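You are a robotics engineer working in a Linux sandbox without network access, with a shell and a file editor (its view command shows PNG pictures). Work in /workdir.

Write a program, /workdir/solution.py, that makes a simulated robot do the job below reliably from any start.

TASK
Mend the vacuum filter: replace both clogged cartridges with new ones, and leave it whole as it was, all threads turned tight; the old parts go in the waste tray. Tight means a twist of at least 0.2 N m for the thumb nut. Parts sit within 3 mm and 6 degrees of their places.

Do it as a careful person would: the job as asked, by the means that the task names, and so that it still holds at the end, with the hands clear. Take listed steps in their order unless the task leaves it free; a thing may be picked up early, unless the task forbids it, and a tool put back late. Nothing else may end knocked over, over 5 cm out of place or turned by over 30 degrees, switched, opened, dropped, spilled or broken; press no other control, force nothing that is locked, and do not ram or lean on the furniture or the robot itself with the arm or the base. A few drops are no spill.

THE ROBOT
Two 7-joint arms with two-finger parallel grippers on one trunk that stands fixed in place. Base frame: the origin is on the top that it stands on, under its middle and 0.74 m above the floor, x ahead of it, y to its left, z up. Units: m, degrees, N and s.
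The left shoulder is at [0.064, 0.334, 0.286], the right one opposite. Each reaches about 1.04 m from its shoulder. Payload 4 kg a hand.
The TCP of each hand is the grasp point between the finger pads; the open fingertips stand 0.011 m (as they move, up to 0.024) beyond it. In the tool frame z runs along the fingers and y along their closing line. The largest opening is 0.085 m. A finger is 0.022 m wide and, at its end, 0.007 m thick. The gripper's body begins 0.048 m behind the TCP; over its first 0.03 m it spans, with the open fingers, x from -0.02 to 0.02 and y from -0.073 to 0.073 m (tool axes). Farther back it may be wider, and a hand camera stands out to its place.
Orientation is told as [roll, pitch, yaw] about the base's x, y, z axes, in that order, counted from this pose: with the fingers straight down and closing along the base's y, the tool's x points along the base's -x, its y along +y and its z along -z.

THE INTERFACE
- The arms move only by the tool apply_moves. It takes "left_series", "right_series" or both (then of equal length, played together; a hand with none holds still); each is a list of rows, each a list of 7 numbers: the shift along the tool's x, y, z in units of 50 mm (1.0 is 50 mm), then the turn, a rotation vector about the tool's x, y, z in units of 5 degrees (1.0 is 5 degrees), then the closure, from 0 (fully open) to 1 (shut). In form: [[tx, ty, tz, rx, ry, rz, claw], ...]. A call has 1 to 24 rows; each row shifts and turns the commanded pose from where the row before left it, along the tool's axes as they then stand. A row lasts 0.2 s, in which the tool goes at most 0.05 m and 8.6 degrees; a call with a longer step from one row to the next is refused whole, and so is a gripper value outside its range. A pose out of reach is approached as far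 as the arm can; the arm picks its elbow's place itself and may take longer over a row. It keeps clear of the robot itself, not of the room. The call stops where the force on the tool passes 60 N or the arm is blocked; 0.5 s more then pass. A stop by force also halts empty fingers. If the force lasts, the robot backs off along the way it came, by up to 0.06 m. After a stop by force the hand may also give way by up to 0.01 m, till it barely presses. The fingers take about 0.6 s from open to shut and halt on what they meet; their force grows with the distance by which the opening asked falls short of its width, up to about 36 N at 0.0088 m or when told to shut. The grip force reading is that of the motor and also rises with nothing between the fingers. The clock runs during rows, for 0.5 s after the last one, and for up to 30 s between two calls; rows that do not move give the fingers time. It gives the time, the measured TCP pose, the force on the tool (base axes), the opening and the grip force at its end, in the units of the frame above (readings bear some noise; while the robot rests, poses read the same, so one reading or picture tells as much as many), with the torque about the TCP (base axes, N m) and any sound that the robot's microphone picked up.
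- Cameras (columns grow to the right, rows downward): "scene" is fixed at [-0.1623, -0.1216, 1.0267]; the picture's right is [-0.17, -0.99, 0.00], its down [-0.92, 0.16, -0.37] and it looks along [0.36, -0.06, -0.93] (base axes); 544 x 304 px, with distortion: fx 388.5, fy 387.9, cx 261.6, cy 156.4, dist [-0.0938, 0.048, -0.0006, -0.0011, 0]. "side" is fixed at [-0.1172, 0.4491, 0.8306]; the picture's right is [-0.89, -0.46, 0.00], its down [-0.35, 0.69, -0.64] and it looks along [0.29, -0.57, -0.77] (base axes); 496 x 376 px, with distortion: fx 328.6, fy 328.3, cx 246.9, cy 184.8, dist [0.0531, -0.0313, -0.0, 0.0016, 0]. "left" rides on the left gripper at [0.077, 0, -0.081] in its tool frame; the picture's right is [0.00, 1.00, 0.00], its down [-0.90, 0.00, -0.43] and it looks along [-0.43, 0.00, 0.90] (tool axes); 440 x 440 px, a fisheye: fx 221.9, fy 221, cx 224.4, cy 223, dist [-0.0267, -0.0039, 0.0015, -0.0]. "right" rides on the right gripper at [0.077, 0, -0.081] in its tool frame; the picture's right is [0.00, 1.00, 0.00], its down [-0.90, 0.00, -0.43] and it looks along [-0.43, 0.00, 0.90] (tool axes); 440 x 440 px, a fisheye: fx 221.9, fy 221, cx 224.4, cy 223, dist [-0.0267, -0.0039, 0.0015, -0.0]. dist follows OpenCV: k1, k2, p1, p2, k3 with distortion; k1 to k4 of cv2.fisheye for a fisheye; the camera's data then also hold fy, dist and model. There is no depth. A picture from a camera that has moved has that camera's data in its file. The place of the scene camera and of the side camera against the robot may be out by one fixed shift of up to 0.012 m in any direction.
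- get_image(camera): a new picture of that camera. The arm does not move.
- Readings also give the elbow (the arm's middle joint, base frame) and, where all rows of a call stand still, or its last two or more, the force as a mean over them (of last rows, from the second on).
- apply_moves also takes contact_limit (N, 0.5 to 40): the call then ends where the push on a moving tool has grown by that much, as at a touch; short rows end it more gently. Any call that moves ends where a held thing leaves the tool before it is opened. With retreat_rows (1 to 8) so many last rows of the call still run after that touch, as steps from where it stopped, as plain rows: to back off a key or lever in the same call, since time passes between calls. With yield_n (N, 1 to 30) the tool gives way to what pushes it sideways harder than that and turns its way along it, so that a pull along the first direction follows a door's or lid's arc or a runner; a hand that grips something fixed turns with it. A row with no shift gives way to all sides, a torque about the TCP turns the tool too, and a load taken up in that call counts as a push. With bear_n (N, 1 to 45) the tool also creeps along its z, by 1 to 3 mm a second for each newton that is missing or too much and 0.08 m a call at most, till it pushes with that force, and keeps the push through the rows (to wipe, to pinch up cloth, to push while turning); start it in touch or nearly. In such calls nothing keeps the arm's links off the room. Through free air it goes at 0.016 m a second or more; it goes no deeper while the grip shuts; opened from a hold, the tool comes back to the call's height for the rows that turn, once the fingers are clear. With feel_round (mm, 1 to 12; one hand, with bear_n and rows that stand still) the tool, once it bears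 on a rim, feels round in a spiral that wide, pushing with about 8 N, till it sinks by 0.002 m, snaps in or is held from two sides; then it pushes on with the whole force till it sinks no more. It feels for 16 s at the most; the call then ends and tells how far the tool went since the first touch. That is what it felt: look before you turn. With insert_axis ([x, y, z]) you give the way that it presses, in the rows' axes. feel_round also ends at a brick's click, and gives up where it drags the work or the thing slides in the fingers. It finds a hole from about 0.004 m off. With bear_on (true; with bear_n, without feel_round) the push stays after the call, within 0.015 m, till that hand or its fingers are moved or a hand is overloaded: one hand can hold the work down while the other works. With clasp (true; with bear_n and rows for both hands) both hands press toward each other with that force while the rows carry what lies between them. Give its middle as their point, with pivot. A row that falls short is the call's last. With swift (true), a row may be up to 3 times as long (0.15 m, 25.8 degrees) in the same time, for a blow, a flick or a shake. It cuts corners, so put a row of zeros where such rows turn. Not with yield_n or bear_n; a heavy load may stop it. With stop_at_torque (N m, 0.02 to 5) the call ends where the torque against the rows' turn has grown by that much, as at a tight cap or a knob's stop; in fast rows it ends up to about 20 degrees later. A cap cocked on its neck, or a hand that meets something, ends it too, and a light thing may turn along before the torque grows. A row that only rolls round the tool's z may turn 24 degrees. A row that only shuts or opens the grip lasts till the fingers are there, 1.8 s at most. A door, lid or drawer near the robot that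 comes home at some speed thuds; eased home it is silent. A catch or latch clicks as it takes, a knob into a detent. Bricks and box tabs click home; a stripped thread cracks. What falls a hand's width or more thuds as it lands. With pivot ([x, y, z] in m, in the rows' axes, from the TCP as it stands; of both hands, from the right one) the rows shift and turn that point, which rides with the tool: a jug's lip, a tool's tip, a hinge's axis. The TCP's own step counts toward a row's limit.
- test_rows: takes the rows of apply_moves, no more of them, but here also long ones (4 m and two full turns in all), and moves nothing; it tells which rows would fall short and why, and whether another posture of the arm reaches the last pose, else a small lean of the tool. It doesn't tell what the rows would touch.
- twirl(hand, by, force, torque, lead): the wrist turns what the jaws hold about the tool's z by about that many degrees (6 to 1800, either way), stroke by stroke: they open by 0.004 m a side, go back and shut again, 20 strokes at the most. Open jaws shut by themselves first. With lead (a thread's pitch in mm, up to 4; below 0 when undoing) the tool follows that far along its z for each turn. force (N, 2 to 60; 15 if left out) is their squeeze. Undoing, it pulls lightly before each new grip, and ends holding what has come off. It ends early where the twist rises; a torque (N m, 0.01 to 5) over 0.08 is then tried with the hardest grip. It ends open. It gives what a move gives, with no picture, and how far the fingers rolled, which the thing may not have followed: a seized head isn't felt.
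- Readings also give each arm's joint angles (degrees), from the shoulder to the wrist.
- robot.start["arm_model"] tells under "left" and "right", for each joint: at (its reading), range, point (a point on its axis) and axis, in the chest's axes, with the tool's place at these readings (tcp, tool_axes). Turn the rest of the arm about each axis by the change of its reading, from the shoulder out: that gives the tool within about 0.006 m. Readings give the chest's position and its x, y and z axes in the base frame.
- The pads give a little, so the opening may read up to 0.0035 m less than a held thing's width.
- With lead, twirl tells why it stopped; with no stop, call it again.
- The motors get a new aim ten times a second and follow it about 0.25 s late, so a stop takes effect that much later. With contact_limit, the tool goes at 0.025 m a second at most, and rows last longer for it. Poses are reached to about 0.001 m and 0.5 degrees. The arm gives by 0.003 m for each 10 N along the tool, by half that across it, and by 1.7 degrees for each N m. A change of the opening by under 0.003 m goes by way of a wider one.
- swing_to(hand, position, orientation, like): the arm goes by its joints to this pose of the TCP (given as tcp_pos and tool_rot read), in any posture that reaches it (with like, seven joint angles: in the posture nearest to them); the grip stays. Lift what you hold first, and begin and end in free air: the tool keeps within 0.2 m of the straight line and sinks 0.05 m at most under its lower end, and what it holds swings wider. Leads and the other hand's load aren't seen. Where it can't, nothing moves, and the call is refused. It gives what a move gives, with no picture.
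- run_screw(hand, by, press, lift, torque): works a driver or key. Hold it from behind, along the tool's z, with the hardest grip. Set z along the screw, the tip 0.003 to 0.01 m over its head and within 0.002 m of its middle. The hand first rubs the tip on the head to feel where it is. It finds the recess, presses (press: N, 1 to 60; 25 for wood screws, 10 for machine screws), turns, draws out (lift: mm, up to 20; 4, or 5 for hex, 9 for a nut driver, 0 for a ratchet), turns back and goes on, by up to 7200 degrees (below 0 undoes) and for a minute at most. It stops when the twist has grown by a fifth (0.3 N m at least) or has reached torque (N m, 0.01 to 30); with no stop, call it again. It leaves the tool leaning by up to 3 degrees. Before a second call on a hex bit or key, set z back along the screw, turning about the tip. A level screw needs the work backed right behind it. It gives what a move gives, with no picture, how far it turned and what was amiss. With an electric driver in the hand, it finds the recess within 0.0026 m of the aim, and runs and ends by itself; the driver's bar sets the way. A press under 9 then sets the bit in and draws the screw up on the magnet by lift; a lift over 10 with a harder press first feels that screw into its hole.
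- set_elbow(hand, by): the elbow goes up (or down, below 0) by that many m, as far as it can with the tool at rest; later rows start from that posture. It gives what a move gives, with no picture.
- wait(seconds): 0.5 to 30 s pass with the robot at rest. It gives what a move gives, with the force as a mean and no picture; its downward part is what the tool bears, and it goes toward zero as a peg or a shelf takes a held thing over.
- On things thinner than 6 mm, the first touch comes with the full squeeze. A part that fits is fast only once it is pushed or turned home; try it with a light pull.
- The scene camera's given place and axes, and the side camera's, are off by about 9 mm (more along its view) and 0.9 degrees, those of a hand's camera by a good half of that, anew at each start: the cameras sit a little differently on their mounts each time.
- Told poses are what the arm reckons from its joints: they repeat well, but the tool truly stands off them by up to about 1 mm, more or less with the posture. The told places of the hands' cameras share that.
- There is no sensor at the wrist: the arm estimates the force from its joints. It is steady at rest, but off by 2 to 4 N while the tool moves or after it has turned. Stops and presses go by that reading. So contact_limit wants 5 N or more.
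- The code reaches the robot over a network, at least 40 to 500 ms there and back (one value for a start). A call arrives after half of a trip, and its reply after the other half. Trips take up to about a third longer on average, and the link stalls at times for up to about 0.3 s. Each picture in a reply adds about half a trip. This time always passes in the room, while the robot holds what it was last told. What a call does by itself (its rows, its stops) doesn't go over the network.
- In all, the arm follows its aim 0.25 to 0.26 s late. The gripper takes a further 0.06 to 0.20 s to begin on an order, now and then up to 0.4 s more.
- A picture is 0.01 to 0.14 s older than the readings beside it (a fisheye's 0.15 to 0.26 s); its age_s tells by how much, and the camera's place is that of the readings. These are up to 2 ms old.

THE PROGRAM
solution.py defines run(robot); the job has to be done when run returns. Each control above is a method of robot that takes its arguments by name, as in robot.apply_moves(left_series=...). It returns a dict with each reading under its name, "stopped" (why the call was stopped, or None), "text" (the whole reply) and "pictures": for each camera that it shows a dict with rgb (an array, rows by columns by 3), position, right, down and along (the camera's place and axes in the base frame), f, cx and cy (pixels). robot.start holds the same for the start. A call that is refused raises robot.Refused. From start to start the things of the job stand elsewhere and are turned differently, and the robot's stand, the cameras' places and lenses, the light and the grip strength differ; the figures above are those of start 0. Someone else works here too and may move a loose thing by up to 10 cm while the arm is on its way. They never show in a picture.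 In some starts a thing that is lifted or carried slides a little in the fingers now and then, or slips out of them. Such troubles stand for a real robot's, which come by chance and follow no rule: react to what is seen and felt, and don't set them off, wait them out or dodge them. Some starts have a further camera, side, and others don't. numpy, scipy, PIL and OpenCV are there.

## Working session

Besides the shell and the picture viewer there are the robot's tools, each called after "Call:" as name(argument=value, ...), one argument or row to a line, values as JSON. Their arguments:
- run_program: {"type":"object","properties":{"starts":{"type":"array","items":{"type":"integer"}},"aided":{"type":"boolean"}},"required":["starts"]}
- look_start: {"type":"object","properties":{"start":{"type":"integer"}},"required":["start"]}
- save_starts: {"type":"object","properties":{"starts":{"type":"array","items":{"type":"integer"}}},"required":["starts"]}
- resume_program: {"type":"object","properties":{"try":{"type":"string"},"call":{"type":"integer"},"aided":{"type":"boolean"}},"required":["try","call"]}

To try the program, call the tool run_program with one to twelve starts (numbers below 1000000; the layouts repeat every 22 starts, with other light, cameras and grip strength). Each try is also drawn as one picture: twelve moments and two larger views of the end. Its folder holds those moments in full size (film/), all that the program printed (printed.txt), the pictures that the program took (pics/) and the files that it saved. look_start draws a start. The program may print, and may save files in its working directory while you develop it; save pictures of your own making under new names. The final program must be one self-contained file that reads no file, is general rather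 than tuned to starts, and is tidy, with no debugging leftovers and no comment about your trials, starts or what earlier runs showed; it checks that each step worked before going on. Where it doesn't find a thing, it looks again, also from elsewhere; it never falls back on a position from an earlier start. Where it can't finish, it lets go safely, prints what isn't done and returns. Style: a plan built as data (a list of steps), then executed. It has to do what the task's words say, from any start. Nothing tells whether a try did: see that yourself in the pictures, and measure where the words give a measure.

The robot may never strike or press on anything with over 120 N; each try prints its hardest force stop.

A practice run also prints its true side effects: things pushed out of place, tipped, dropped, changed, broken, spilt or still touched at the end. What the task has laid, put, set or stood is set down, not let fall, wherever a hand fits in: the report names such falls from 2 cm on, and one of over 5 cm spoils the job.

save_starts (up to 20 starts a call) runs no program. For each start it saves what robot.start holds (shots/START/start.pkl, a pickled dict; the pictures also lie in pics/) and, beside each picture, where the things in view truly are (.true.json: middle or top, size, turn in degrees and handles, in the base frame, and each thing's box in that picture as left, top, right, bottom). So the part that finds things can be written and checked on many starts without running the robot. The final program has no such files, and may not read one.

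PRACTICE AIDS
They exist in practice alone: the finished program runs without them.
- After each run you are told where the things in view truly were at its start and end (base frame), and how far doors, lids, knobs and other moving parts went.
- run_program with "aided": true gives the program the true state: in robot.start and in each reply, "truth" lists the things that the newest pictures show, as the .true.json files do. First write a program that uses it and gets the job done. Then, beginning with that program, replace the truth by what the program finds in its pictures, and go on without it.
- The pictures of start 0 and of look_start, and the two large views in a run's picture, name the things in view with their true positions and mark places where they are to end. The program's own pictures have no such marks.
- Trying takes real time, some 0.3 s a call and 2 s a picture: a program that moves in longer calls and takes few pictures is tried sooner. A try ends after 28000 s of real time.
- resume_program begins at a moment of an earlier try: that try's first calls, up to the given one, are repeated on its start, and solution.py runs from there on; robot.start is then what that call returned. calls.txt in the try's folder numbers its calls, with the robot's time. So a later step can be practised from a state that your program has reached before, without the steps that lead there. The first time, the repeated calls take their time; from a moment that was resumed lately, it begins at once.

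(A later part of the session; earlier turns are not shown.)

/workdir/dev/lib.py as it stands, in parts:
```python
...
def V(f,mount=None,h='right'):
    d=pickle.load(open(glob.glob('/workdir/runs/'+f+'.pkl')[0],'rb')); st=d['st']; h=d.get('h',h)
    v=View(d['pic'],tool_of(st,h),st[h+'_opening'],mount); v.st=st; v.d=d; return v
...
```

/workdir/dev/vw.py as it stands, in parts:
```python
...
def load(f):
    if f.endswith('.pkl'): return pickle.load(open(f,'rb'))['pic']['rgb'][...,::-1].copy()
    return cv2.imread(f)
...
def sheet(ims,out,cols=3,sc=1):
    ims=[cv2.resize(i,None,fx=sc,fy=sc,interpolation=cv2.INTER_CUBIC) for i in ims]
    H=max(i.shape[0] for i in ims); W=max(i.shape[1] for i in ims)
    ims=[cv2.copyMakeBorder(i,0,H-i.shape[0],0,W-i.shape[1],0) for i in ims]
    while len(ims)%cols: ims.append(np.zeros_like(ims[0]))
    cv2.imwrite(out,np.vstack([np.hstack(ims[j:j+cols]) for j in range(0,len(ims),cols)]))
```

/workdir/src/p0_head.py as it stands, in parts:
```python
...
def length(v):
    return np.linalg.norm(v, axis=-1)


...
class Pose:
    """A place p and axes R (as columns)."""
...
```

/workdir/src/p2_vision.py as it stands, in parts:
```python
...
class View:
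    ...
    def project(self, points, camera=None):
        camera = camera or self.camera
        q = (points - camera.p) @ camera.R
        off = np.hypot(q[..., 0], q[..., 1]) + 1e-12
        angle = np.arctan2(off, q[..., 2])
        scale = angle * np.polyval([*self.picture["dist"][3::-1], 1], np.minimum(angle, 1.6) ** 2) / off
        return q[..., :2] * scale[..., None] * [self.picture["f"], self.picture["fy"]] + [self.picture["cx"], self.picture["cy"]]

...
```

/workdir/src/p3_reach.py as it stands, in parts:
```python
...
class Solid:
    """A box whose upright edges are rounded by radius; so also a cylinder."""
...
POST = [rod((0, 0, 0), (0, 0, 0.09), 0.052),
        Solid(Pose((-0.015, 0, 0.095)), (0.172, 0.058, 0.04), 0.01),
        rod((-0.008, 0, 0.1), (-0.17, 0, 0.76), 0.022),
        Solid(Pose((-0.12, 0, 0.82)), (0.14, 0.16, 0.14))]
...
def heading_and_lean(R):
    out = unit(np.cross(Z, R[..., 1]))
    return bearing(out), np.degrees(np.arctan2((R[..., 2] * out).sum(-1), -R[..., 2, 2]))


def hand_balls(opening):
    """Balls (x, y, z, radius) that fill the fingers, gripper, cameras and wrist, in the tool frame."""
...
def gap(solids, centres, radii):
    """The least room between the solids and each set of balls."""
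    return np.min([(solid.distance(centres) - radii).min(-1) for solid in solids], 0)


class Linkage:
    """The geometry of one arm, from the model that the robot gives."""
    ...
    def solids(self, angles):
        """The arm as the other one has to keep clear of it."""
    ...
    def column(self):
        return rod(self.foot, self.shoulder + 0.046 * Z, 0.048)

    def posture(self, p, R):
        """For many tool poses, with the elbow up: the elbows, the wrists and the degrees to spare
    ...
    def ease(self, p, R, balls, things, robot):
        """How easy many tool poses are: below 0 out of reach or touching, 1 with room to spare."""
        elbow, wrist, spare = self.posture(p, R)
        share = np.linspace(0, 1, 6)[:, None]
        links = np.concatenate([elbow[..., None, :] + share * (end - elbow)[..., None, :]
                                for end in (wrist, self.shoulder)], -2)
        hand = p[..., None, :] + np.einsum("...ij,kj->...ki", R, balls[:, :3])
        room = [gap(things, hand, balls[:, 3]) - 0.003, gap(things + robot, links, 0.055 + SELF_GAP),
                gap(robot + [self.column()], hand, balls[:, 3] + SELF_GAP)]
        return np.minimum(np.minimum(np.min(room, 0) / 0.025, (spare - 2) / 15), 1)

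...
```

```bash
cd /workdir && cat dev/e8.py dev/lib.py dev/vw.py dev/t1.py dev/geo.py tab.py; python3 tab.py
```

```text
import pickle,time
class D:
    def __init__(s,robot):
        s.r=robot; s.l=dict(robot.start); s.claw={'left':0.,'right':0.}
        s.k={h:Linkage(robot.start['arm_model'][h],np.array(robot.start['chest position'])) for h in ('left','right')}
        s.f=open('log.txt','w')
    def log(s,*a): print('%.1f'%s.l['t'],*a,file=s.f,flush=True)
    def up(s,r):
        s.l.update(r); e=[l for l in r['text'].split('\n') if not l.startswith(('left_','right_','chest','t:','taken')) and 'allow' not in l]
        if e: s.log('   !',e)
        return r
    def tool(s,h): return Pose(s.l[h+'_tcp_pos'],Rotation.from_euler('xyz',s.l[h+'_tool_rot'],degrees=True).as_matrix()@FINGERS_DOWN)
    def rows(s,h,rows,**k):
        for i in range(0,len(rows),24):
            r=s.up(s.r.apply_moves(**{h+'_series':rows[i:i+24]},**k))
            if r['stopped']: break
        return r
    def go(s,h,goal):
        s.rows(h,rows_along(*s.k[h].way(s.tool(h),goal,roll=s.l[h+'_joint angles'][6]),s.claw[h])+[[0]*6+[s.claw[h]]])
        t=s.tool(h); e,w,sp=s.k[h].posture(t.p,t.R)
        s.log(h,'go',goal.p.round(3),'err %.4f'%length(t.p-goal.p),s.l[h+'_joint angles'],'elbow low by %.3f spare %.0f'%(e[2]-s.l[h+'_elbow'][2],sp))
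        d=e[2]-s.l[h+'_elbow'][2]
        if d>0.015:
            s.up(s.r.set_elbow(hand=h,by=float(d))); s.log('  elbow',s.l[h+'_joint angles'],'%.3f'%(e[2]-s.l[h+'_elbow'][2]),'err %.4f'%length(s.tool(h).p-goal.p))
    def line(s,h,goal,stride=0.04,**k):
        t=s.tool(h); return s.rows(h,rows_along(np.array([t.p,goal.p]),np.array([t.R,goal.R]),s.claw[h],stride),**k)
    def shot(s,h,name):
        r=s.up(s.r.get_image(camera=h))
        pickle.dump({'h':h,'pic':r['pictures'][h],'st':{k:v for k,v in s.l.items() if k!='pictures'}},open(name+'.pkl','wb'))
    def polar(s,h,r,th,z,phi=0,lean=0):
        th=th*(1 if h=='left' else -1); return Pose(s.k[h].foot+r*tool_axes(th)[:,0]+z*Z,tool_axes(th+phi,lean))
    def T(s,n): return [t for t in s.l['truth'] if n in t['name'] and 'centre' in t]
def run(robot):
    d=D(robot); F=d.T('manif')[0]; C=np.array(F['centre']); N=[np.array(t['centre']) for t in d.T('new')]
    for h in ('left','right'):
        t=d.tool(h); d.line(h,t.at_height(0.38)); v=unit((t.p-d.k[h].foot)*[1,1,0]); d.line(h,Pose(d.k[h].foot+0.29*v+0.38*Z,t.R))
    for h in ('left','right'):
        d.go(h,d.polar(h,0.27,35,0.33)); d.shot(h,'side_'+h)
        d.go(h,d.polar(h,0.40,100,0.36)); d.shot(h,'park_'+h)
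    h='right' if C[1]>0 else 'left'; o='left' if h=='right' else 'right'
    d.go(h,d.polar(h,0.29,20,0.36))
    d.go(h,Pose([0.22,0,0.34],tool_axes(180))); d.shot(h,'mid')
    th=bearing(C-d.k[h].foot); sg=1 if h=='right' else -1
    for i,(phi,z) in enumerate(((100,0.2),(0,0.26),(-100,0.2))):
        R=tool_axes(th+sg*phi); d.go(h,Pose([*(C-0.03*R[:,0])[:2],z],R)); d.shot(h,f'cal{i}')
    d.go(h,Pose([0.2,0,0.24],tool_axes(th)))
    rng=np.random.default_rng(int(abs(C[1])*1e4)); out=[]; body=POST+d.k[o].solids(d.l[o+'_joint angles']); n=0
    far=[Solid(Pose([0,0,-5]),(1,1,1))]
    p=np.c_[rng.uniform(-.08,.3,6000),rng.uniform(-.45,.45,6000),np.full(6000,.055)]; R=tool_axes(rng.uniform(-180,180,6000),rng.choice([0,0,15,-15,30,-30,45,-45],6000))
    e=d.k[h].ease(p,R,hand_balls(0.085),far,body)
    for i in np.where((e>-0.6)&(e<0.8))[0][:25]:
        g=Pose(p[i],R[i]); a,b=d.k[h].way(d.tool(h),g.at_height(0.21),roll=d.l[h+'_joint angles'][6])
        a=np.vstack([a,np.linspace(a[-1],g.p,5)[1:]]); b=np.concatenate([b,[g.R]*4])
        rows=rows_along(a,b,0,0.08,20); t0=time.time()
        r=robot.test_rows(**{h+'_series':rows[:24]}); out.append((a,b,len(rows),r['text'],time.time()-t0))
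    pickle.dump((h,robot.start['arm_model'],d.l[o+'_joint angles'],out),open('probe.dat','wb'))
import sys,pickle,glob,os
sys.path.insert(0,'/workdir/dev'); sys.path.insert(0,'/workdir')
from vw import sheet,load
exec(''.join(open(f).read() for f in sorted(glob.glob('/workdir/src/p*.py'))))
def tool_of(st,h): return Pose(st[h+'_tcp_pos'],Rotation.from_euler('xyz',st[h+'_tool_rot'],degrees=True).as_matrix()@FINGERS_DOWN)
def V(f,mount=None,h='right'):
    d=pickle.load(open(glob.glob('/workdir/runs/'+f+'.pkl')[0],'rb')); st=d['st']; h=d.get('h',h)
    v=View(d['pic'],tool_of(st,h),st[h+'_opening'],mount); v.st=st; v.d=d; return v
def overlay(v,items=(),sc=2,reach=2,mask=True):
    im=cv2.resize(v.picture['rgb'][...,::-1],None,fx=sc,fy=sc,interpolation=cv2.INTER_CUBIC)
    if mask:
        m=cv2.resize(v.clear,None,fx=sc,fy=sc,interpolation=0).astype(np.uint8)
        cv2.drawContours(im,cv2.findContours(m,cv2.RETR_LIST,1)[0],-1,(255,128,0),1)
    for model,pose in items:
        P,px,n,c,_=v.edges(model,pose,reach)
        for q,f,cc in zip(v.project(pose(P)),px,c):
            ok=cc>0.08 and length(q-f)<1.0
            cv2.circle(im,tuple(np.round(((q+.5)*sc-.5)*8).astype(int).tolist()),8,(0,255,0) if ok else (255,0,0),-1,cv2.LINE_AA,3)
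    return im[::-1,::-1]
def ps(p): return '(%.4f %.4f %.4f yaw %.2f tilt %.1f)'%(*p.p,p.yaw,p.tilt)
np.set_printoptions(precision=4,suppress=True,linewidth=170)
import cv2,numpy as np,pickle,sys
def load(f):
    if f.endswith('.pkl'): return pickle.load(open(f,'rb'))['pic']['rgb'][...,::-1].copy()
    return cv2.imread(f)
def wb(im):
    x=im.astype(float); m=x.sum(2)>30
    return np.clip(x/np.percentile(x[m],97,axis=0),0,1).__pow__(0.7).__mul__(255).astype(np.uint8)
def sheet(ims,out,cols=3,sc=1):
    ims=[cv2.resize(i,None,fx=sc,fy=sc,interpolation=cv2.INTER_CUBIC) for i in ims]
    H=max(i.shape[0] for i in ims); W=max(i.shape[1] for i in ims)
    ims=[cv2.copyMakeBorder(i,0,H-i.shape[0],0,W-i.shape[1],0) for i in ims]
    while len(ims)%cols: ims.append(np.zeros_like(ims[0]))
    cv2.imwrite(out,np.vstack([np.hstack(ims[j:j+cols]) for j in range(0,len(ims),cols)]))
from lib import *
def model(L=.22,W=.09,rs=.024,rn=.0128,yoke=True,nuts=(-1,1),cart=True,sx=.042,zs=.035):
    m=[Piece(slab(L,W,.03),'light')]+[Piece(ring(rs,.03,zs,x=s*sx),'dark') for s in (-1,1)]+[Piece(ring(.003,.03,.116,x=s*.094,count=8),None) for s in (-1,1)]
    if cart: m+=[Piece(ring(.019,.035,.091,x=s*.042),None) for s in (-1,1)]
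    if yoke: m+=[Piece(slab(.216,.028,.098,.11),'red')]
    m+=[Piece(ring(rn,.116,.128,x=s*.094),'dark') for s in nuts]
    return m
if __name__=='__main__':
    vs=[V('003*/f0'),V('003*/f1'),V('003*/f2'),V('004*/n0')]
    f=fit(vs,model(),flat(.194,.024,-75),SLIDE_AND_TURN,(12,8,5,3,2,2),True); print(ps(f.pose),f[1:],vs[0].mount)
    ws=[V('007*/m0'),V('007*/m1'),V('007*/m2')]; m2=model(yoke=0,nuts=(),cart=0)
    g=fit(ws,m2,flat(.195,.02,-75),SLIDE_AND_TURN,(12,8,5,3,2,2),True); print(ps(g.pose),g[1:],ws[0].mount)
    sheet([overlay(vs[k],[(model(),f.pose)]) for k in (1,3)]+[overlay(ws[k],[(m2,g.pose)]) for k in (1,2)],'v/a.png',2)
import numpy as np, cv2
from scipy.spatial.transform import Rotation as Rot
def project(pic,P):
    A=np.array([pic['right'],pic['down'],pic['along']]); q=(np.asarray(P,float)-pic['position'])@A.T
    d=pic['dist']; x,y,z=q[...,0],q[...,1],q[...,2]
    if pic['model']=='fisheye':
        r=np.hypot(x,y)+1e-12; t=np.arctan2(r,z); t2=t*t
        s=t*(1+t2*(d[0]+t2*(d[1]+t2*(d[2]+t2*d[3]))))/r; u,v=x*s,y*s
    else:
        x,y=x/z,y/z; r2=x*x+y*y; s=1+r2*(d[0]+r2*(d[1]+r2*d[4]))
        u=x*s+2*d[2]*x*y+d[3]*(r2+2*x*x); v=y*s+d[2]*(r2+2*y*y)+2*d[3]*x*y
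    return np.stack([pic['f']*u+pic['cx'],pic['fy']*v+pic['cy']],-1)
def circ(c,r,n=40):
    a=np.linspace(0,2*np.pi,n); return np.c_[c[0]+r*np.cos(a),c[1]+r*np.sin(a),np.full(n,c[2])]
def seg(a,b,n=20): return np.linspace(a,b,n)
def box(lo,hi):
    import itertools
    V=np.array(list(itertools.product(*zip(lo,hi)))); return [seg(a,b) for i,a in enumerate(V) for b in V[i+1:] if (a!=b).sum()==1]
def draw(pic,curves,sc=2,col=(0,255,0)):
    im=cv2.resize(pic['rgb'][...,::-1],None,fx=sc,fy=sc,interpolation=cv2.INTER_CUBIC)
    for c in curves:
        uv=(project(pic,c)+0.5)*sc-0.5
        if np.abs(uv).max()<1e4: cv2.polylines(im,[np.round(uv*8).astype(np.int32)],False,col,1,cv2.LINE_AA,3)
    return im
import json,glob,pickle,sys
def truth(i):
    seen={}
    for f in glob.glob(f'shots/{i}/pics/*.true.json'):
        for t in json.load(open(f))['things']:
            p=t.get('centre',t.get('top'))
            seen[(t['name'],tuple(p))]=t
    return list(seen.values())
if __name__=='__main__':
  names=set()
  for i in range(40):
    T=truth(i); s=pickle.load(open(f'shots/{i}/start.pkl','rb'))
    o=f'{i:2d} '
    for n in ['filter manifold','waste tray','leaflet','new cartridge']:
        for t in T:
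            names.add((t['name'],tuple(t.get('size',[]))))
            if t['name']==n:
                p=t.get('centre',t.get('top')); o+=f"{n[0]}({p[0]:.3f},{p[1]:.3f}"+(f",{t['yaw']:.0f}) " if n[0]!='n' else ') ')
    print(o,'side' in s['pictures'],[round(x,2) for x in s['left_tcp_pos']+s['right_tcp_pos']])
  print(sorted(names))
 0 f(0.163,-0.109,-101) w(0.073,0.167,-62) l(0.353,-0.171,-92) n(-0.025,-0.242) n(0.023,-0.420)  True [0.38, 0.01, 0.37, 0.43, -0.48, 0.31]
 1 f(0.194,0.024,-75) w(0.189,0.340,-82) w(0.189,0.340,-82) l(0.410,0.088,-92) n(0.020,-0.117) n(0.137,-0.267)  True [0.46, 0.43, 0.31, 0.38, 0.01, 0.37]
 2 f(0.149,0.131,-105) w(0.227,0.430,-107) w(0.227,0.430,-107) l(0.355,0.076,-94) n(-0.002,-0.093) n(0.156,-0.161)  True [0.43, 0.47, 0.35, 0.38, 0.03, 0.28]
 3 f(0.148,-0.016,-96) w(0.263,0.329,-99) w(0.263,0.329,-99) l(0.358,-0.023,-91) n(-0.001,-0.102) n(0.027,-0.186)  True [0.45, 0.31, 0.32, 0.37, -0.06, 0.31]
 4 f(0.168,-0.056,-84) w(0.252,0.198,-97) w(0.252,0.198,-97) l(0.399,-0.154,-90) n(0.025,-0.246) n(0.136,-0.418)  True [0.44, 0.14, 0.31, 0.41, -0.21, 0.38]
 5 f(0.178,0.102,-81) w(0.275,0.353,-112) w(0.275,0.353,-112) l(0.393,0.017,-88) n(0.158,-0.126) n(0.199,-0.201)  True [0.38, 0.5, 0.33, 0.38, 0.01, 0.3]
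 6 f(0.163,-0.062,-63) w(0.202,0.180,-90) w(0.202,0.180,-90) l(0.400,-0.126,-85) n(-0.021,-0.257) n(0.175,-0.273)  True [0.44, 0.12, 0.28, 0.46, -0.28, 0.33]
 7 f(0.173,-0.049,-67) w(0.217,0.232,-84) w(0.217,0.232,-84) l(0.410,-0.049,-89) n(0.140,-0.270) n(0.155,-0.334)  True [0.43, 0.16, 0.29, 0.49, -0.23, 0.29]
 8 f(0.160,0.051,-110) w(0.225,0.345,-90) w(0.225,0.345,-90) l(0.413,0.105,-87) n(0.011,-0.117) n(0.013,-0.230)  True [0.33, 0.52, 0.39, 0.38, 0.01, 0.32]
 9 f(0.163,0.016,-92) w(0.217,0.321,-99) l(0.417,0.045,-88) n(0.033,-0.148) n(0.077,-0.236)  True [0.44, 0.49, 0.38, 0.38, -0.02, 0.33]
10 f(0.169,-0.023,-92) w(0.314,0.303,-100) w(0.314,0.303,-100) l(0.355,-0.048,-96) n(0.019,-0.214) n(-0.005,-0.139)  True [0.4, 0.23, 0.34, 0.37, -0.07, 0.36]
11 f(0.194,0.139,-99) w(0.210,0.423,-72) w(0.210,0.423,-72) l(0.413,0.145,-92) n(0.168,-0.141) n(0.073,-0.224)  True [0.41, 0.48, 0.29, 0.37, 0.04, 0.29]
12 f(0.181,0.138,-99) w(0.224,0.423,-53) w(0.224,0.423,-53) l(0.415,0.082,-90) n(0.080,-0.079) n(0.191,-0.091)  True [0.41, 0.56, 0.35, 0.37, 0.05, 0.29]
13 f(0.172,0.088,-76) w(0.204,0.343,-96) w(0.204,0.343,-96) l(0.408,0.173,-87) n(0.039,-0.103) n(0.124,-0.145)  True [0.39, 0.44, 0.37, 0.37, 0.05, 0.35]
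14 f(0.183,0.132,-64) w(0.210,0.426,-95) w(0.210,0.426,-95) l(0.407,0.235,-88) n(0.027,-0.101) n(0.117,-0.235)  True [0.42, 0.47, 0.39, 0.38, 0.02, 0.36]
15 f(0.193,0.012,-60) w(0.201,0.296,-77) w(0.201,0.296,-77) l(0.415,-0.008,-90) n(0.161,-0.248) n(0.029,-0.178)  True [0.49, 0.39, 0.32, 0.38, -0.03, 0.38]
16 f(0.189,-0.080,-68) w(0.189,0.202,-103) w(0.189,0.202,-103) l(0.398,-0.144,-91) n(0.014,-0.175) n(0.184,-0.368)  True [0.45, 0.1, 0.3, 0.48, -0.38, 0.33]
17 f(0.162,-0.076,-92) w(0.312,0.187,-66) w(0.312,0.187,-66) l(0.379,-0.150,-98) n(-0.009,-0.180) n(0.157,-0.349)  True [0.45, 0.08, 0.34, 0.38, -0.26, 0.38]
18 f(0.175,0.089,-80) w(0.268,0.417,-87) w(0.268,0.417,-87) l(0.416,0.065,-90) n(0.181,-0.142) n(-0.014,-0.109)  True [0.36, 0.46, 0.38, 0.37, 0.07, 0.38]
19 f(0.180,0.136,-116) w(0.228,0.427,-77) w(0.228,0.427,-77) l(0.412,0.086,-88) n(0.148,-0.109) n(0.056,-0.169)  True [0.46, 0.48, 0.36, 0.38, 0.02, 0.32]
20 f(0.146,-0.093,-85) w(0.126,0.165,-111) w(0.126,0.165,-111) l(0.324,-0.170,-89) n(-0.056,-0.219) n(-0.064,-0.303)  True [0.37, 0.04, 0.31, 0.44, -0.37, 0.32]
21 f(0.164,0.101,-98) w(0.237,0.389,-122) w(0.237,0.389,-122) l(0.411,0.055,-88) n(0.161,-0.107) n(0.060,-0.096)  True [0.44, 0.55, 0.34, 0.45, 0.08, 0.3]
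22 f(0.163,-0.109,-101) w(0.073,0.167,-62) l(0.353,-0.171,-92) n(-0.025,-0.242) n(0.023,-0.420)  True [0.38, 0.01, 0.38, 0.4, -0.48, 0.33]
23 f(0.194,0.024,-75) w(0.189,0.340,-82) w(0.189,0.340,-82) l(0.410,0.088,-92) n(0.020,-0.117) n(0.137,-0.267)  True [0.41, 0.43, 0.33, 0.38, -0.01, 0.33]
24 f(0.149,0.131,-105) w(0.227,0.430,-107) w(0.227,0.430,-107) l(0.355,0.076,-94) n(-0.002,-0.093) n(0.156,-0.161)  True [0.42, 0.53, 0.35, 0.38, 0.01, 0.33]
25 f(0.148,-0.016,-96) w(0.263,0.329,-99) w(0.263,0.329,-99) l(0.358,-0.023,-91) n(-0.001,-0.102) n(0.027,-0.186)  True [0.38, 0.26, 0.39, 0.37, -0.08, 0.39]
26 f(0.168,-0.056,-84) w(0.252,0.198,-97) w(0.252,0.198,-97) l(0.399,-0.154,-90) n(0.025,-0.246) n(0.136,-0.418)  True [0.43, 0.17, 0.33, 0.39, -0.24, 0.38]
27 f(0.178,0.102,-81) w(0.275,0.353,-112) w(0.275,0.353,-112) l(0.393,0.017,-88) n(0.158,-0.126) n(0.199,-0.201)  True [0.37, 0.46, 0.36, 0.37, 0.07, 0.26]
28 f(0.163,-0.062,-63) w(0.202,0.180,-90) w(0.202,0.180,-90) l(0.400,-0.126,-85) n(-0.021,-0.257) n(0.175,-0.273)  True [0.36, 0.1, 0.38, 0.48, -0.33, 0.29]
29 f(0.173,-0.049,-67) w(0.217,0.232,-84) w(0.217,0.232,-84) l(0.410,-0.049,-89) n(0.140,-0.270) n(0.155,-0.334)  True [0.42, 0.19, 0.29, 0.42, -0.18, 0.3]
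30 f(0.160,0.051,-110) w(0.225,0.345,-90) w(0.225,0.345,-90) l(0.413,0.105,-87) n(0.010,-0.117) n(0.013,-0.230)  True [0.38, 0.5, 0.38, 0.38, 0.02, 0.36]
31 f(0.163,0.016,-92) w(0.217,0.321,-99) w(0.217,0.321,-99) l(0.417,0.045,-88) n(0.033,-0.148) n(0.077,-0.236)  True [0.36, 0.29, 0.37, 0.38, -0.01, 0.32]
32 f(0.169,-0.023,-92) w(0.314,0.303,-100) w(0.314,0.303,-100) l(0.355,-0.048,-96) n(0.019,-0.214) n(-0.005,-0.139)  True [0.37, 0.27, 0.38, 0.44, -0.14, 0.29]
33 f(0.194,0.139,-99) w(0.210,0.423,-72) w(0.210,0.423,-72) l(0.413,0.145,-92) n(0.168,-0.141) n(0.073,-0.224)  True [0.44, 0.51, 0.32, 0.37, 0.04, 0.3]
34 f(0.181,0.138,-99) w(0.224,0.423,-53) w(0.224,0.423,-53) l(0.415,0.082,-90) n(0.080,-0.079) n(0.191,-0.091)  True [0.41, 0.47, 0.32, 0.37, 0.04, 0.32]
35 f(0.172,0.088,-76) w(0.204,0.343,-96) l(0.408,0.173,-87) n(0.039,-0.103) n(0.124,-0.145)  True [0.43, 0.62, 0.31, 0.38, 0.02, 0.31]
36 f(0.183,0.132,-64) w(0.210,0.426,-95) w(0.210,0.426,-95) l(0.407,0.235,-88) n(0.027,-0.101) n(0.117,-0.235)  True [0.45, 0.5, 0.29, 0.37, 0.05, 0.29]
37 f(0.193,0.012,-60) w(0.201,0.296,-77) w(0.201,0.296,-77) l(0.415,-0.008,-90) n(0.161,-0.248) n(0.029,-0.178)  True [0.49, 0.45, 0.28, 0.46, -0.04, 0.36]
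38 f(0.189,-0.080,-68) w(0.189,0.202,-103) l(0.398,-0.144,-91) n(0.014,-0.175) n(0.184,-0.368)  True [0.46, 0.06, 0.39, 0.47, -0.28, 0.33]
39 f(0.162,-0.076,-92) w(0.312,0.187,-66) w(0.312,0.187,-66) l(0.379,-0.150,-98) n(-0.009,-0.180) n(0.157,-0.349)  True [0.44, 0.13, 0.35, 0.37, -0.28, 0.35]
[('clogged cartridge', (0.038, 0.038, 0.056)), ('door lever', ()), ('filter bowl', (0.056, 0.056, 0.068)), ('filter manifold', (0.264, 0.09, 0.116)), ('filter yoke', (0.216, 0.028, 0.012)), ('leaflet', (0.42, 0.193, 0.265)), ('new cartridge', (0.038, 0.038, 0.056)), ('thumb nut', (0.027, 0.027, 0.018)), ('waste tray', (0.144, 0.104)), ('waste tray', (0.16, 0.12, 0.03))]
```

View /workdir/runs/011_start0/film.png

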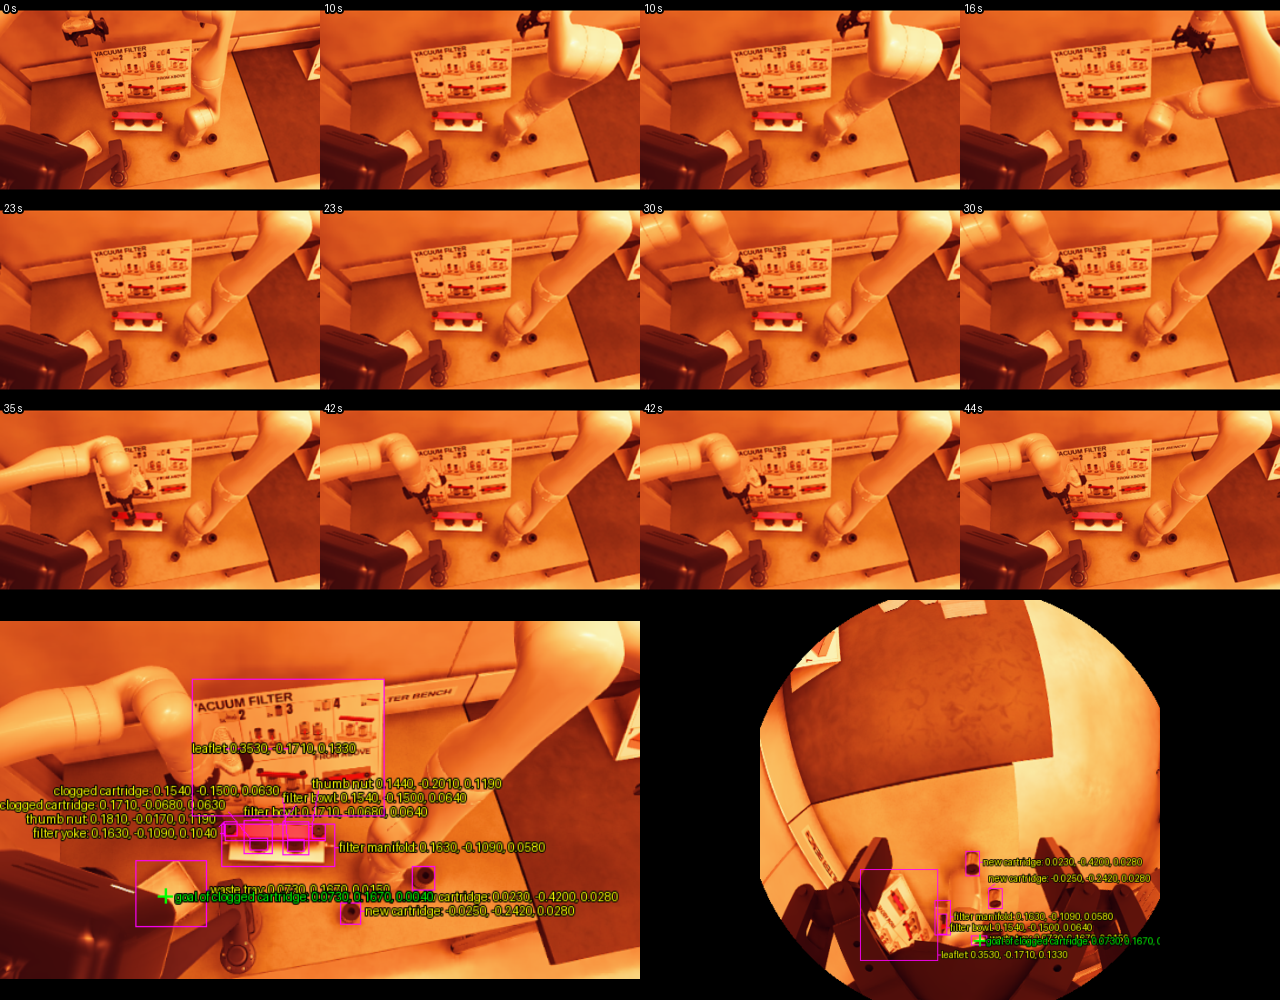

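```bash
cd /workdir && cat runs/011_start0/log.txt | cut -c1-400; echo; cat runs/011_start20/log.txt | cut -c1-300 | head -8; cat > dev/t3.py <<'E'
from lib import *
ims=[]
for s in (0,20,2):
    for n in ('side_left','park_left','mid'):
        ims.append(load(f'/workdir/runs/011_start{s}/{n}.pkl'))
sheet(ims,'/workdir/v/a.png',3)
E
cd dev && python3 t3.py
```

```text
10.5    ! ['stops so far: 1, the hardest at 70 N', 'stopped in row 24 (left hand): the force on the tool passed its limit at 70 N (the readings are from after the stop); the commanded pose is now the measured one']
10.5 left go [0.281 0.485 0.33 ] err 0.0759 [10.0, -4.1, 15.8, 106.0, 12.6, 79.9, -0.9] elbow low by -0.000 spare 26
11.7    ! ['stops so far: 2, the hardest at 70 N', 'stopped in row 3 (left hand): the force on the tool passed its limit at 69 N (the readings are from after the stop); the commanded pose is now the measured one']
11.7 left go [-0.009  0.724  0.36 ] err 0.4535 [10.5, -4.0, 13.9, 107.1, 15.3, 78.1, -9.2] elbow low by -0.000 spare 26
16.1    ! ['stops so far: 2, the hardest at 70 N']
16.1 right go [ 0.281 -0.485  0.33 ] err 0.0016 [55.8, -25.4, 62.7, 108.6, 22.7, 84.2, -33.1] elbow low by 0.037 spare 24
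18.1    ! ['stops so far: 2, the hardest at 70 N']
18.1   elbow [22.4, -10.2, 48.8, 108.4, 8.0, 78.5, -10.8] 0.004 err 0.0015
21.0    ! ['stops so far: 2, the hardest at 70 N']
21.0 right go [-0.009 -0.724  0.36 ] err 0.0007 [-49.1, 22.5, 76.2, 84.5, -21.7, 90.2, 24.7] elbow low by 0.025 spare 32
22.8    ! ['stops so far: 2, the hardest at 70 N']
22.8   elbow [-66.2, 14.2, 45.1, 84.0, -10.0, 86.3, 11.0] 0.005 err 0.0009
24.2    ! ['stops so far: 3, the hardest at 70 N', 'stopped in row 3 (left hand): the force on the tool passed its limit at 60 N (the readings are from after the stop); the commanded pose is now the measured one']
24.2 left go [0.333 0.429 0.36 ] err 0.0290 [9.1, -3.7, 15.7, 103.5, 8.2, 81.4, -9.0] elbow low by 0.000 spare 27
29.6    ! ['stops so far: 3, the hardest at 70 N']
30.3    ! ['stops so far: 3, the hardest at 70 N']
30.3 left go [0.22 0.   0.34] err 0.0109 [42.7, 8.3, -23.8, 90.4, 2.8, 80.6, 112.7] elbow low by 0.001 spare 36
32.0    ! ['stops so far: 3, the hardest at 70 N']
32.0 left go [ 0.193 -0.107  0.2  ] err 0.0007 [58.4, 27.9, -21.7, 93.0, 11.4, 61.5, 93.7] elbow low by 0.005 spare 46
35.3    ! ['stops so far: 3, the hardest at 70 N']
35.3 left go [ 0.156 -0.08   0.26 ] err 0.0006 [75.9, 17.8, -1.0, 94.0, 0.4, 68.2, -0.4] elbow low by 0.000 spare 49
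38.6    ! ['stops so far: 3, the hardest at 70 N']
38.6 left go [ 0.135 -0.121  0.2  ] err 0.0007 [93.3, 26.3, 19.1, 94.1, -9.5, 61.2, -94.7] elbow low by 0.003 spare 46
41.8    ! ['stops so far: 3, the hardest at 70 N']
41.8 left go [0.2  0.   0.24] err 0.0015 [66.7, 11.1, -0.2, 107.4, 0.0, 61.2, 10.1] elbow low by -0.000 spare 38

11.5    ! ['stops so far: 1, the hardest at 70 N', 'stopped in row 24 (left hand): the force on the tool passed its limit at 70 N (the readings are from after the stop); the commanded pose is now the measured one']
11.5 left go [0.281 0.485 0.33 ] err 0.0772 [0.8, -3.5, 6.9, 105.6, 11.9, 80.1, -0.9] elbow low by 0.000 spare 27
12.8    ! ['stops so far: 2, the hardest at 72 N', 'stopped in row 4 (left hand): the force on the tool passed its limit at 72 N (the readings are from after the stop); the commanded pose is now the measured one']
12.8 left go [-0.01   0.724  0.36 ] err 0.4681 [1.0, -4.0, 6.6, 106.3, 10.3, 77.1, -8.6] elbow low by -0.000 spare 26
17.3    ! ['stops so far: 2, the hardest at 72 N']
17.3 right go [ 0.281 -0.485  0.33 ] err 0.0006 [36.9, -14.3, 58.0, 108.4, 12.3, 79.7, -16.7] elbow low by 0.010 spare 24
20.1    ! ['stops so far: 2, the hardest at 72 N']
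20.1 right go [-0.01  -0.724  0.36 ] err 0.0021 [28.1, -22.5, 107.9, 84.8, 21.1, 88.3, -20.0] elbow low by 0.020 spare 32
```

View /workdir/v/a.png

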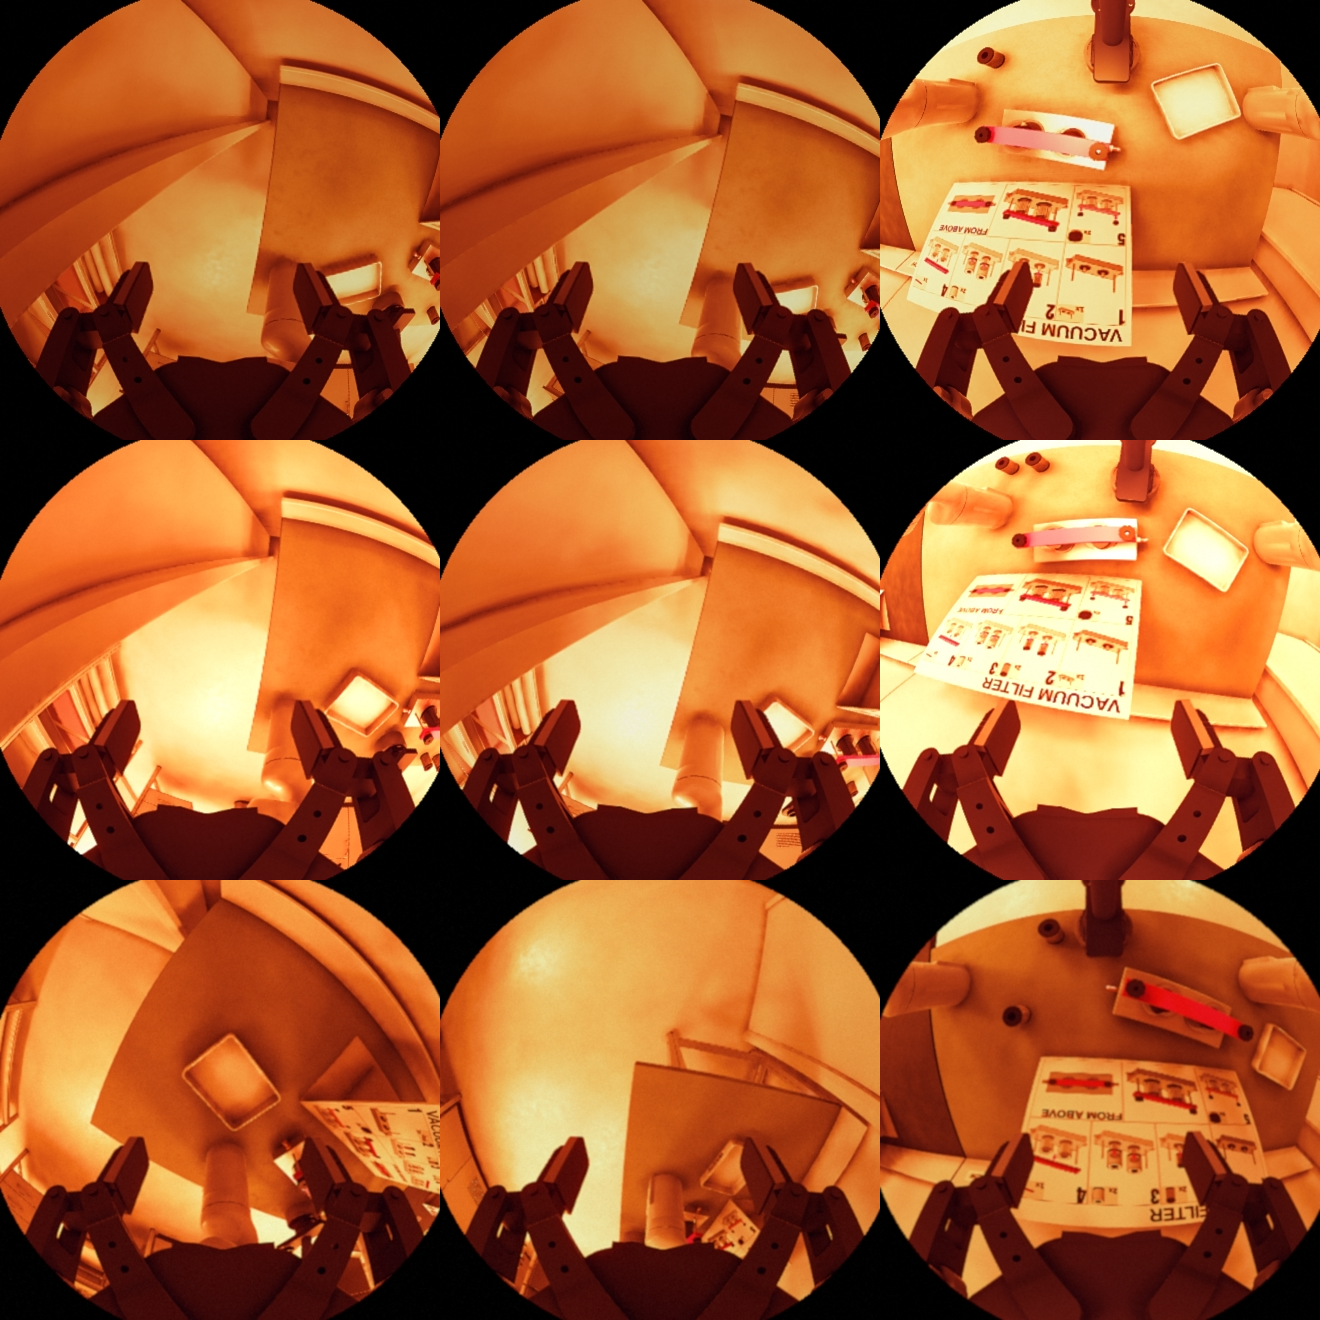

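```bash
cd /workdir/dev && cat > t4.py <<'E'
from lib import *
import re
for s in (0,2,4,20):
    h,am,oj,out=pickle.load(open(f'/workdir/runs/011_start{s}/probe.dat','rb'))
    o='left' if h=='right' else 'right'
    K={k:Linkage(am[k],np.array([0,0,.2859])) for k in (h,o)}
    body=POST+K[o].solids(oj); far=[Solid(Pose([0,0,-5]),(1,1,1))]; B=hand_balls(.085)
    print('==',s,h,K[h].limits)
    for a,b,n,text,t in out:
        e=K[h].ease(a,b,B,far,body); sp=K[h].posture(a,b)[2]
        hand=a[...,None,:]+np.einsum('...ij,kj->...ki',b,B[:,:3])
        g=[gap(x,hand,B[:,3]).min() for x in (POST,K[o].solids(oj),[K[h].column()])]
        ok='every row' in text
        if ok==(e.min()>0): continue
        print(a[-1][:2].round(2),np.round(heading_and_lean(b[-1])),'e %.2f end %.2f sp %.0f'%(e.min(),e[-1],sp.min()),np.round(g,3),n,'OK' if ok else text[:230].replace('\n',' '))
E
python3 t4.py
```

```text
== 0 left [175. 126. 175. 145. 175. 117. 175.]
[ 0.18 -0.26] [133.   0.] e -0.83 end -0.23 sp 11 [ 0.137 -0.006  0.27 ] 10 OK
[ 0.03 -0.14] [-108.   30.] e -0.41 end -0.32 sp -4 [0.02  0.089 0.219] 5 OK
[-0.02 -0.14] [-23. -30.] e -0.22 end -0.22 sp 37 [0.022 0.009 0.27 ] 6 OK
[ 0.06 -0.08] [-22. -15.] e -0.52 end -0.42 sp 29 [0.002 0.107 0.27 ] 5 OK
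[0.11 0.09] [163.   0.] e -0.54 end -0.54 sp -2 [0.002 0.185 0.125] 8 OK
[0.29 0.17] [103. -15.] e -0.30 end -0.30 sp -3 [0.138 0.196 0.12 ] 11 OK
[ 0.11 -0.03] [-53.   0.] e -0.16 end -0.16 sp 12 [0.011 0.147 0.26 ] 4 OK
[0.09 0.26] [-56. -30.] e -0.28 end -0.28 sp -2 [0.119 0.196 0.019] 6 OK
[0.04 0.2 ] [-31. -30.] e -0.14 end -0.14 sp -0 [0.063 0.196 0.029] 6 OK
== 2 right [175. 126. 175. 145. 175. 117. 175.]
[0.   0.19] [-48.  15.] e -0.93 end 0.32 sp 7 [ 0.095 -0.008  0.271] 9 OK
[-0.05  0.13] [-164.   15.] e -0.30 end -0.30 sp 30 [0.008 0.058 0.271] 8 OK
[0.29 0.17] [40. 45.] e -0.54 end -0.54 sp -6 [0.091 0.104 0.267] 6 OK
[ 0.06 -0.09] [92.  0.] e -0.44 end -0.44 sp -2 [0.004 0.185 0.137] 5 OK
[0.28 0.34] [140.   0.] e -1.33 end 0.80 sp -18 [0.14  0.055 0.271] 7 OK
[0.21 0.13] [69. 15.] e -0.15 end -0.15 sp -0 [0.112 0.113 0.271] 4 OK
[ 0.28 -0.44] [-120.   30.] e -0.47 end -0.47 sp -5 [0.14  0.195 0.122] 13 OK
[ 0.26 -0.25] [-106.   15.] e -0.14 end -0.14 sp -0 [0.14  0.195 0.117] 12 OK
[0.01 0.19] [ 22. -15.] e -0.97 end -0.59 sp 38 [ 0.073 -0.009  0.271] 6 OK
[0.24 0.05] [-120.  -15.] e -0.94 end -0.60 sp -12 [0.095 0.186 0.22 ] 10 OK
== 4 left [175. 126. 175. 145. 175. 117. 175.]
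[0.26 0.05] [81. 30.] e -0.20 end -0.20 sp -1 [0.106 0.176 0.254] 10 OK
[ 0.21 -0.07] [130.   0.] e -0.13 end -0.13 sp 0 [0.065 0.17  0.261] 10 OK
[ 0.03 -0.2 ] [129. -15.] e -0.12 end 0.60 sp 16 [0.059 0.012 0.27 ] 10 OK
[0.29 0.17] [-160.   30.] e -0.28 end -0.28 sp -2 [0.141 0.222 0.183] 7 OK
[ 0.18 -0.07] [166. -15.] e -0.38 end -0.38 sp 12 [0.005 0.148 0.235] 8 OK
[0.26 0.43] [-47.   0.] e -0.46 end -0.46 sp -5 [0.141 0.222 0.093] 9 OK
[ 0.12 -0.23] [-101.   30.] e -0.37 end -0.37 sp -3 [0.121 0.016 0.27 ] 6 OK
[0.18 0.12] [ 49. -30.] e -0.16 end -0.16 sp -0 [0.129 0.222 0.094] 9 OK
[0.21 0.02] [156.  45.] e -0.50 end -0.50 sp -6 [0.104 0.139 0.251] 9 OK
== 20 left [175. 126. 175. 145. 175. 117. 175.]
[0.16 0.  ] [-90. -45.] e -0.35 end -0.35 sp 14 [0.006 0.044 0.266] 5 OK
[ 0.11 -0.23] [-136.   30.] e -0.42 end 0.00 sp 20 [0.124 0.005 0.27 ] 6 OK
[0.25 0.22] [9. 0.] e -0.41 end -0.41 sp -4 [0.14  0.212 0.119] 7 OK
[ 0.12 -0.02] [ 36. -30.] e -0.06 end 0.10 sp 15 [0.013 0.209 0.168] 8 OK
[ 0.05 -0.08] [134.  30.] e -0.17 end 0.08 sp 3 [0.011 0.048 0.27 ] 10 OK
[0.08 0.17] [-88. -30.] e -0.13 end -0.13 sp 14 [0.012 0.21  0.103] 5 OK
[0.12 0.14] [ -4. -15.] e -0.12 end -0.12 sp 0 [0.06  0.212 0.077] 6 OK
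[ 0.06 -0.05] [128.  30.] e -0.25 end -0.25 sp -2 [0.015 0.063 0.27 ] 10 OK
[ 0.26 -0.38] [-33.  15.] e -0.23 end -0.23 sp 13 [0.14  0.009 0.27 ] 7 OK
[0.2  0.18] [175.  15.] e -0.42 end -0.42 sp -4 [0.14  0.212 0.098] 8 OK
[ 0.19 -0.03] [-27.  30.] e -0.24 end -0.24 sp -2 [0.039 0.157 0.184] 5 OK
[0.23 0.07] [172.  30.] e -0.26 end -0.26 sp -2 [0.132 0.193 0.216] 8 OK
```

```bash
cd /workdir/dev && ls ../runs/007_start1/*.pkl | xargs -n1 basename | tr '\n' ' '; cat > t3.py <<'E'
from lib import *
ims=[]
for n in ('nut_c','nut_n','nut_f','yoke_c','yoke_n','yoke_f','bowl1_c','bowl1_n','bowl1_f','c11','c21','c31'):
    try: ims.append(load(f'/workdir/runs/007_start1/{n}.pkl')[20:380,50:400])
    except Exception as e: print(n,e)
sheet(ims,'/workdir/v/a.png',4)
E
python3 t3.py
```

```text
b0.pkl b1-1.pkl b11.pkl b2-1.pkl b21.pkl b3-1.pkl b31.pkl bowl-1_c.pkl bowl-1_f.pkl bowl-1_n.pkl bowl1_c.pkl bowl1_f.pkl bowl1_n.pkl c0.pkl c1-1.pkl c11.pkl c2-1.pkl c21.pkl c3-1.pkl c31.pkl m0.pkl m1.pkl m2.pkl nut_c.pkl nut_f.pkl nut_n.pkl old-1_c.pkl old-1_f.pkl old-1_n.pkl old1_c.pkl old1_f.pkl old1_n.pkl y0.pkl y1.pkl y2.pkl yoke_c.pkl yoke_f.pkl yoke_n.pkl 
```

View /workdir/v/a.png

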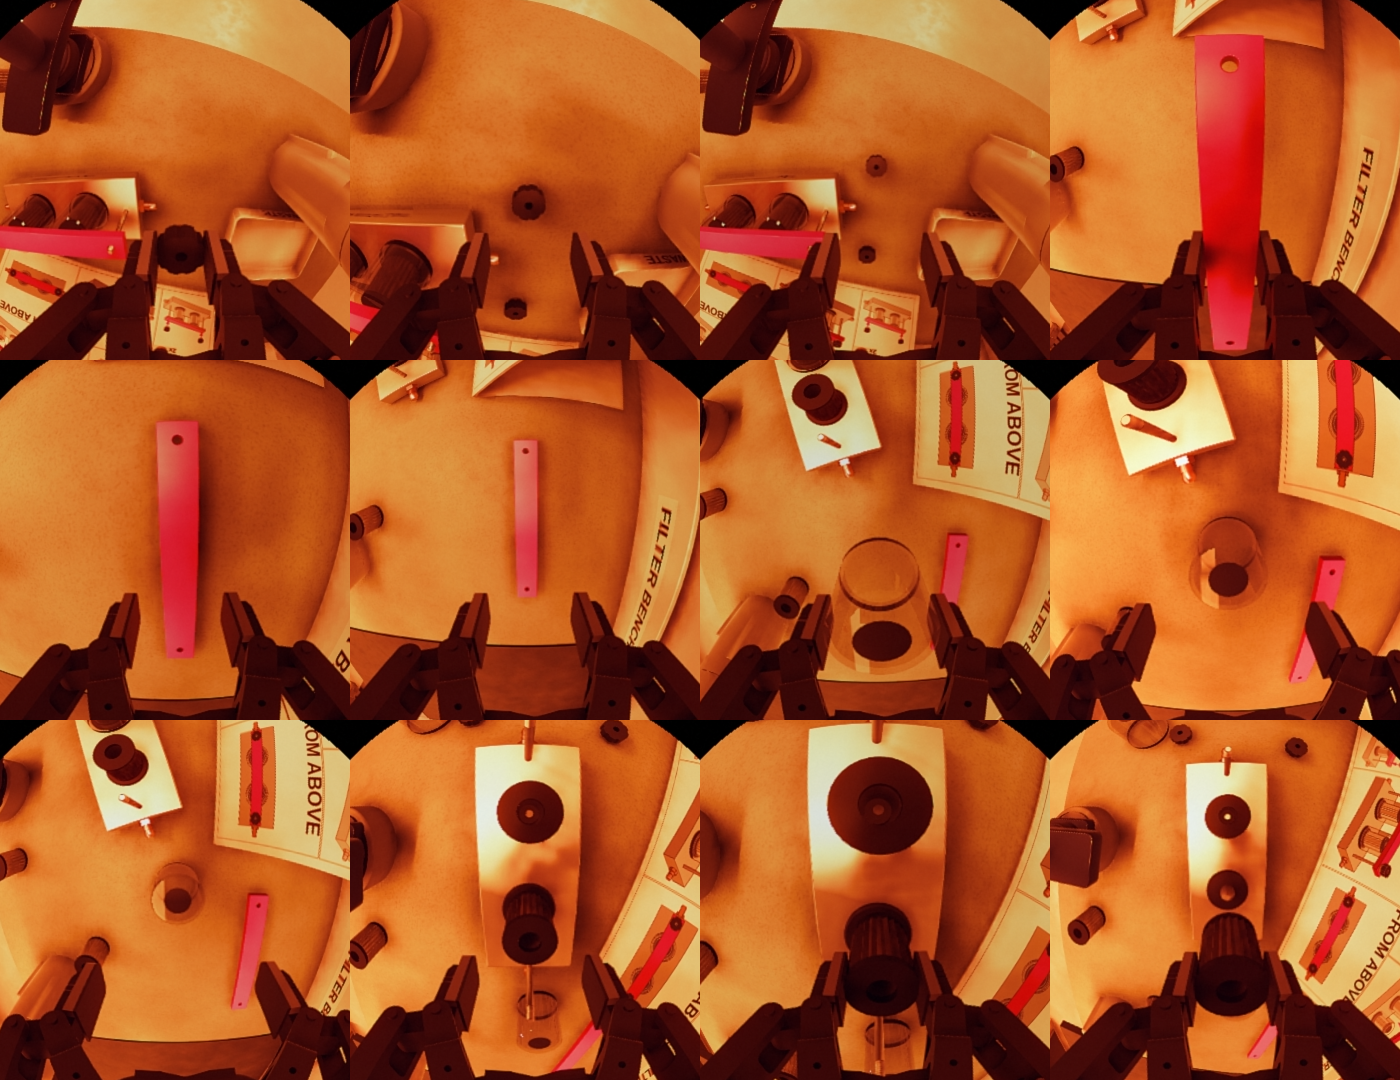

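```bash
cd /workdir/dev && cat >> lib.py <<'E'
def T(v,n): return [t for t in v.st['truth'] if n in t['name'] and 'centre' in t]
def crop(v,p,half,size=260,im=None,sc=1):
    u=v.project(np.array(p,float)); r=max(20,int(half/length(np.array(p)-v.eye)*230))
    im=v.picture['rgb'][...,::-1] if im is None else im
    M=np.array([[size/2/r/sc,0,size/2-(u[0]+.5)*size/2/r],[0,size/2/r/sc,size/2-(u[1]+.5)*size/2/r]])
    return cv2.warpAffine(np.ascontiguousarray(im),M,(size,size),flags=cv2.INTER_CUBIC)
E
cat > t3.py <<'E'
from lib import *
ims=[]
for s in (0,2,4,20):
    for n,w,hf in (('mid','tray',.11),('cal1','tray',.11),('side_left','tray',.11),('mid','new',.05),('side_right','new',.05)):
        v=V(f'011_start{s}/{n}'); t=T(v,w)
        ims.append(crop(v,t[0]['centre'],hf) if t else np.zeros((260,260,3),np.uint8))
sheet(ims,'/workdir/v/a.png',5)
E
python3 t3.py
```

```text
(no output)
```

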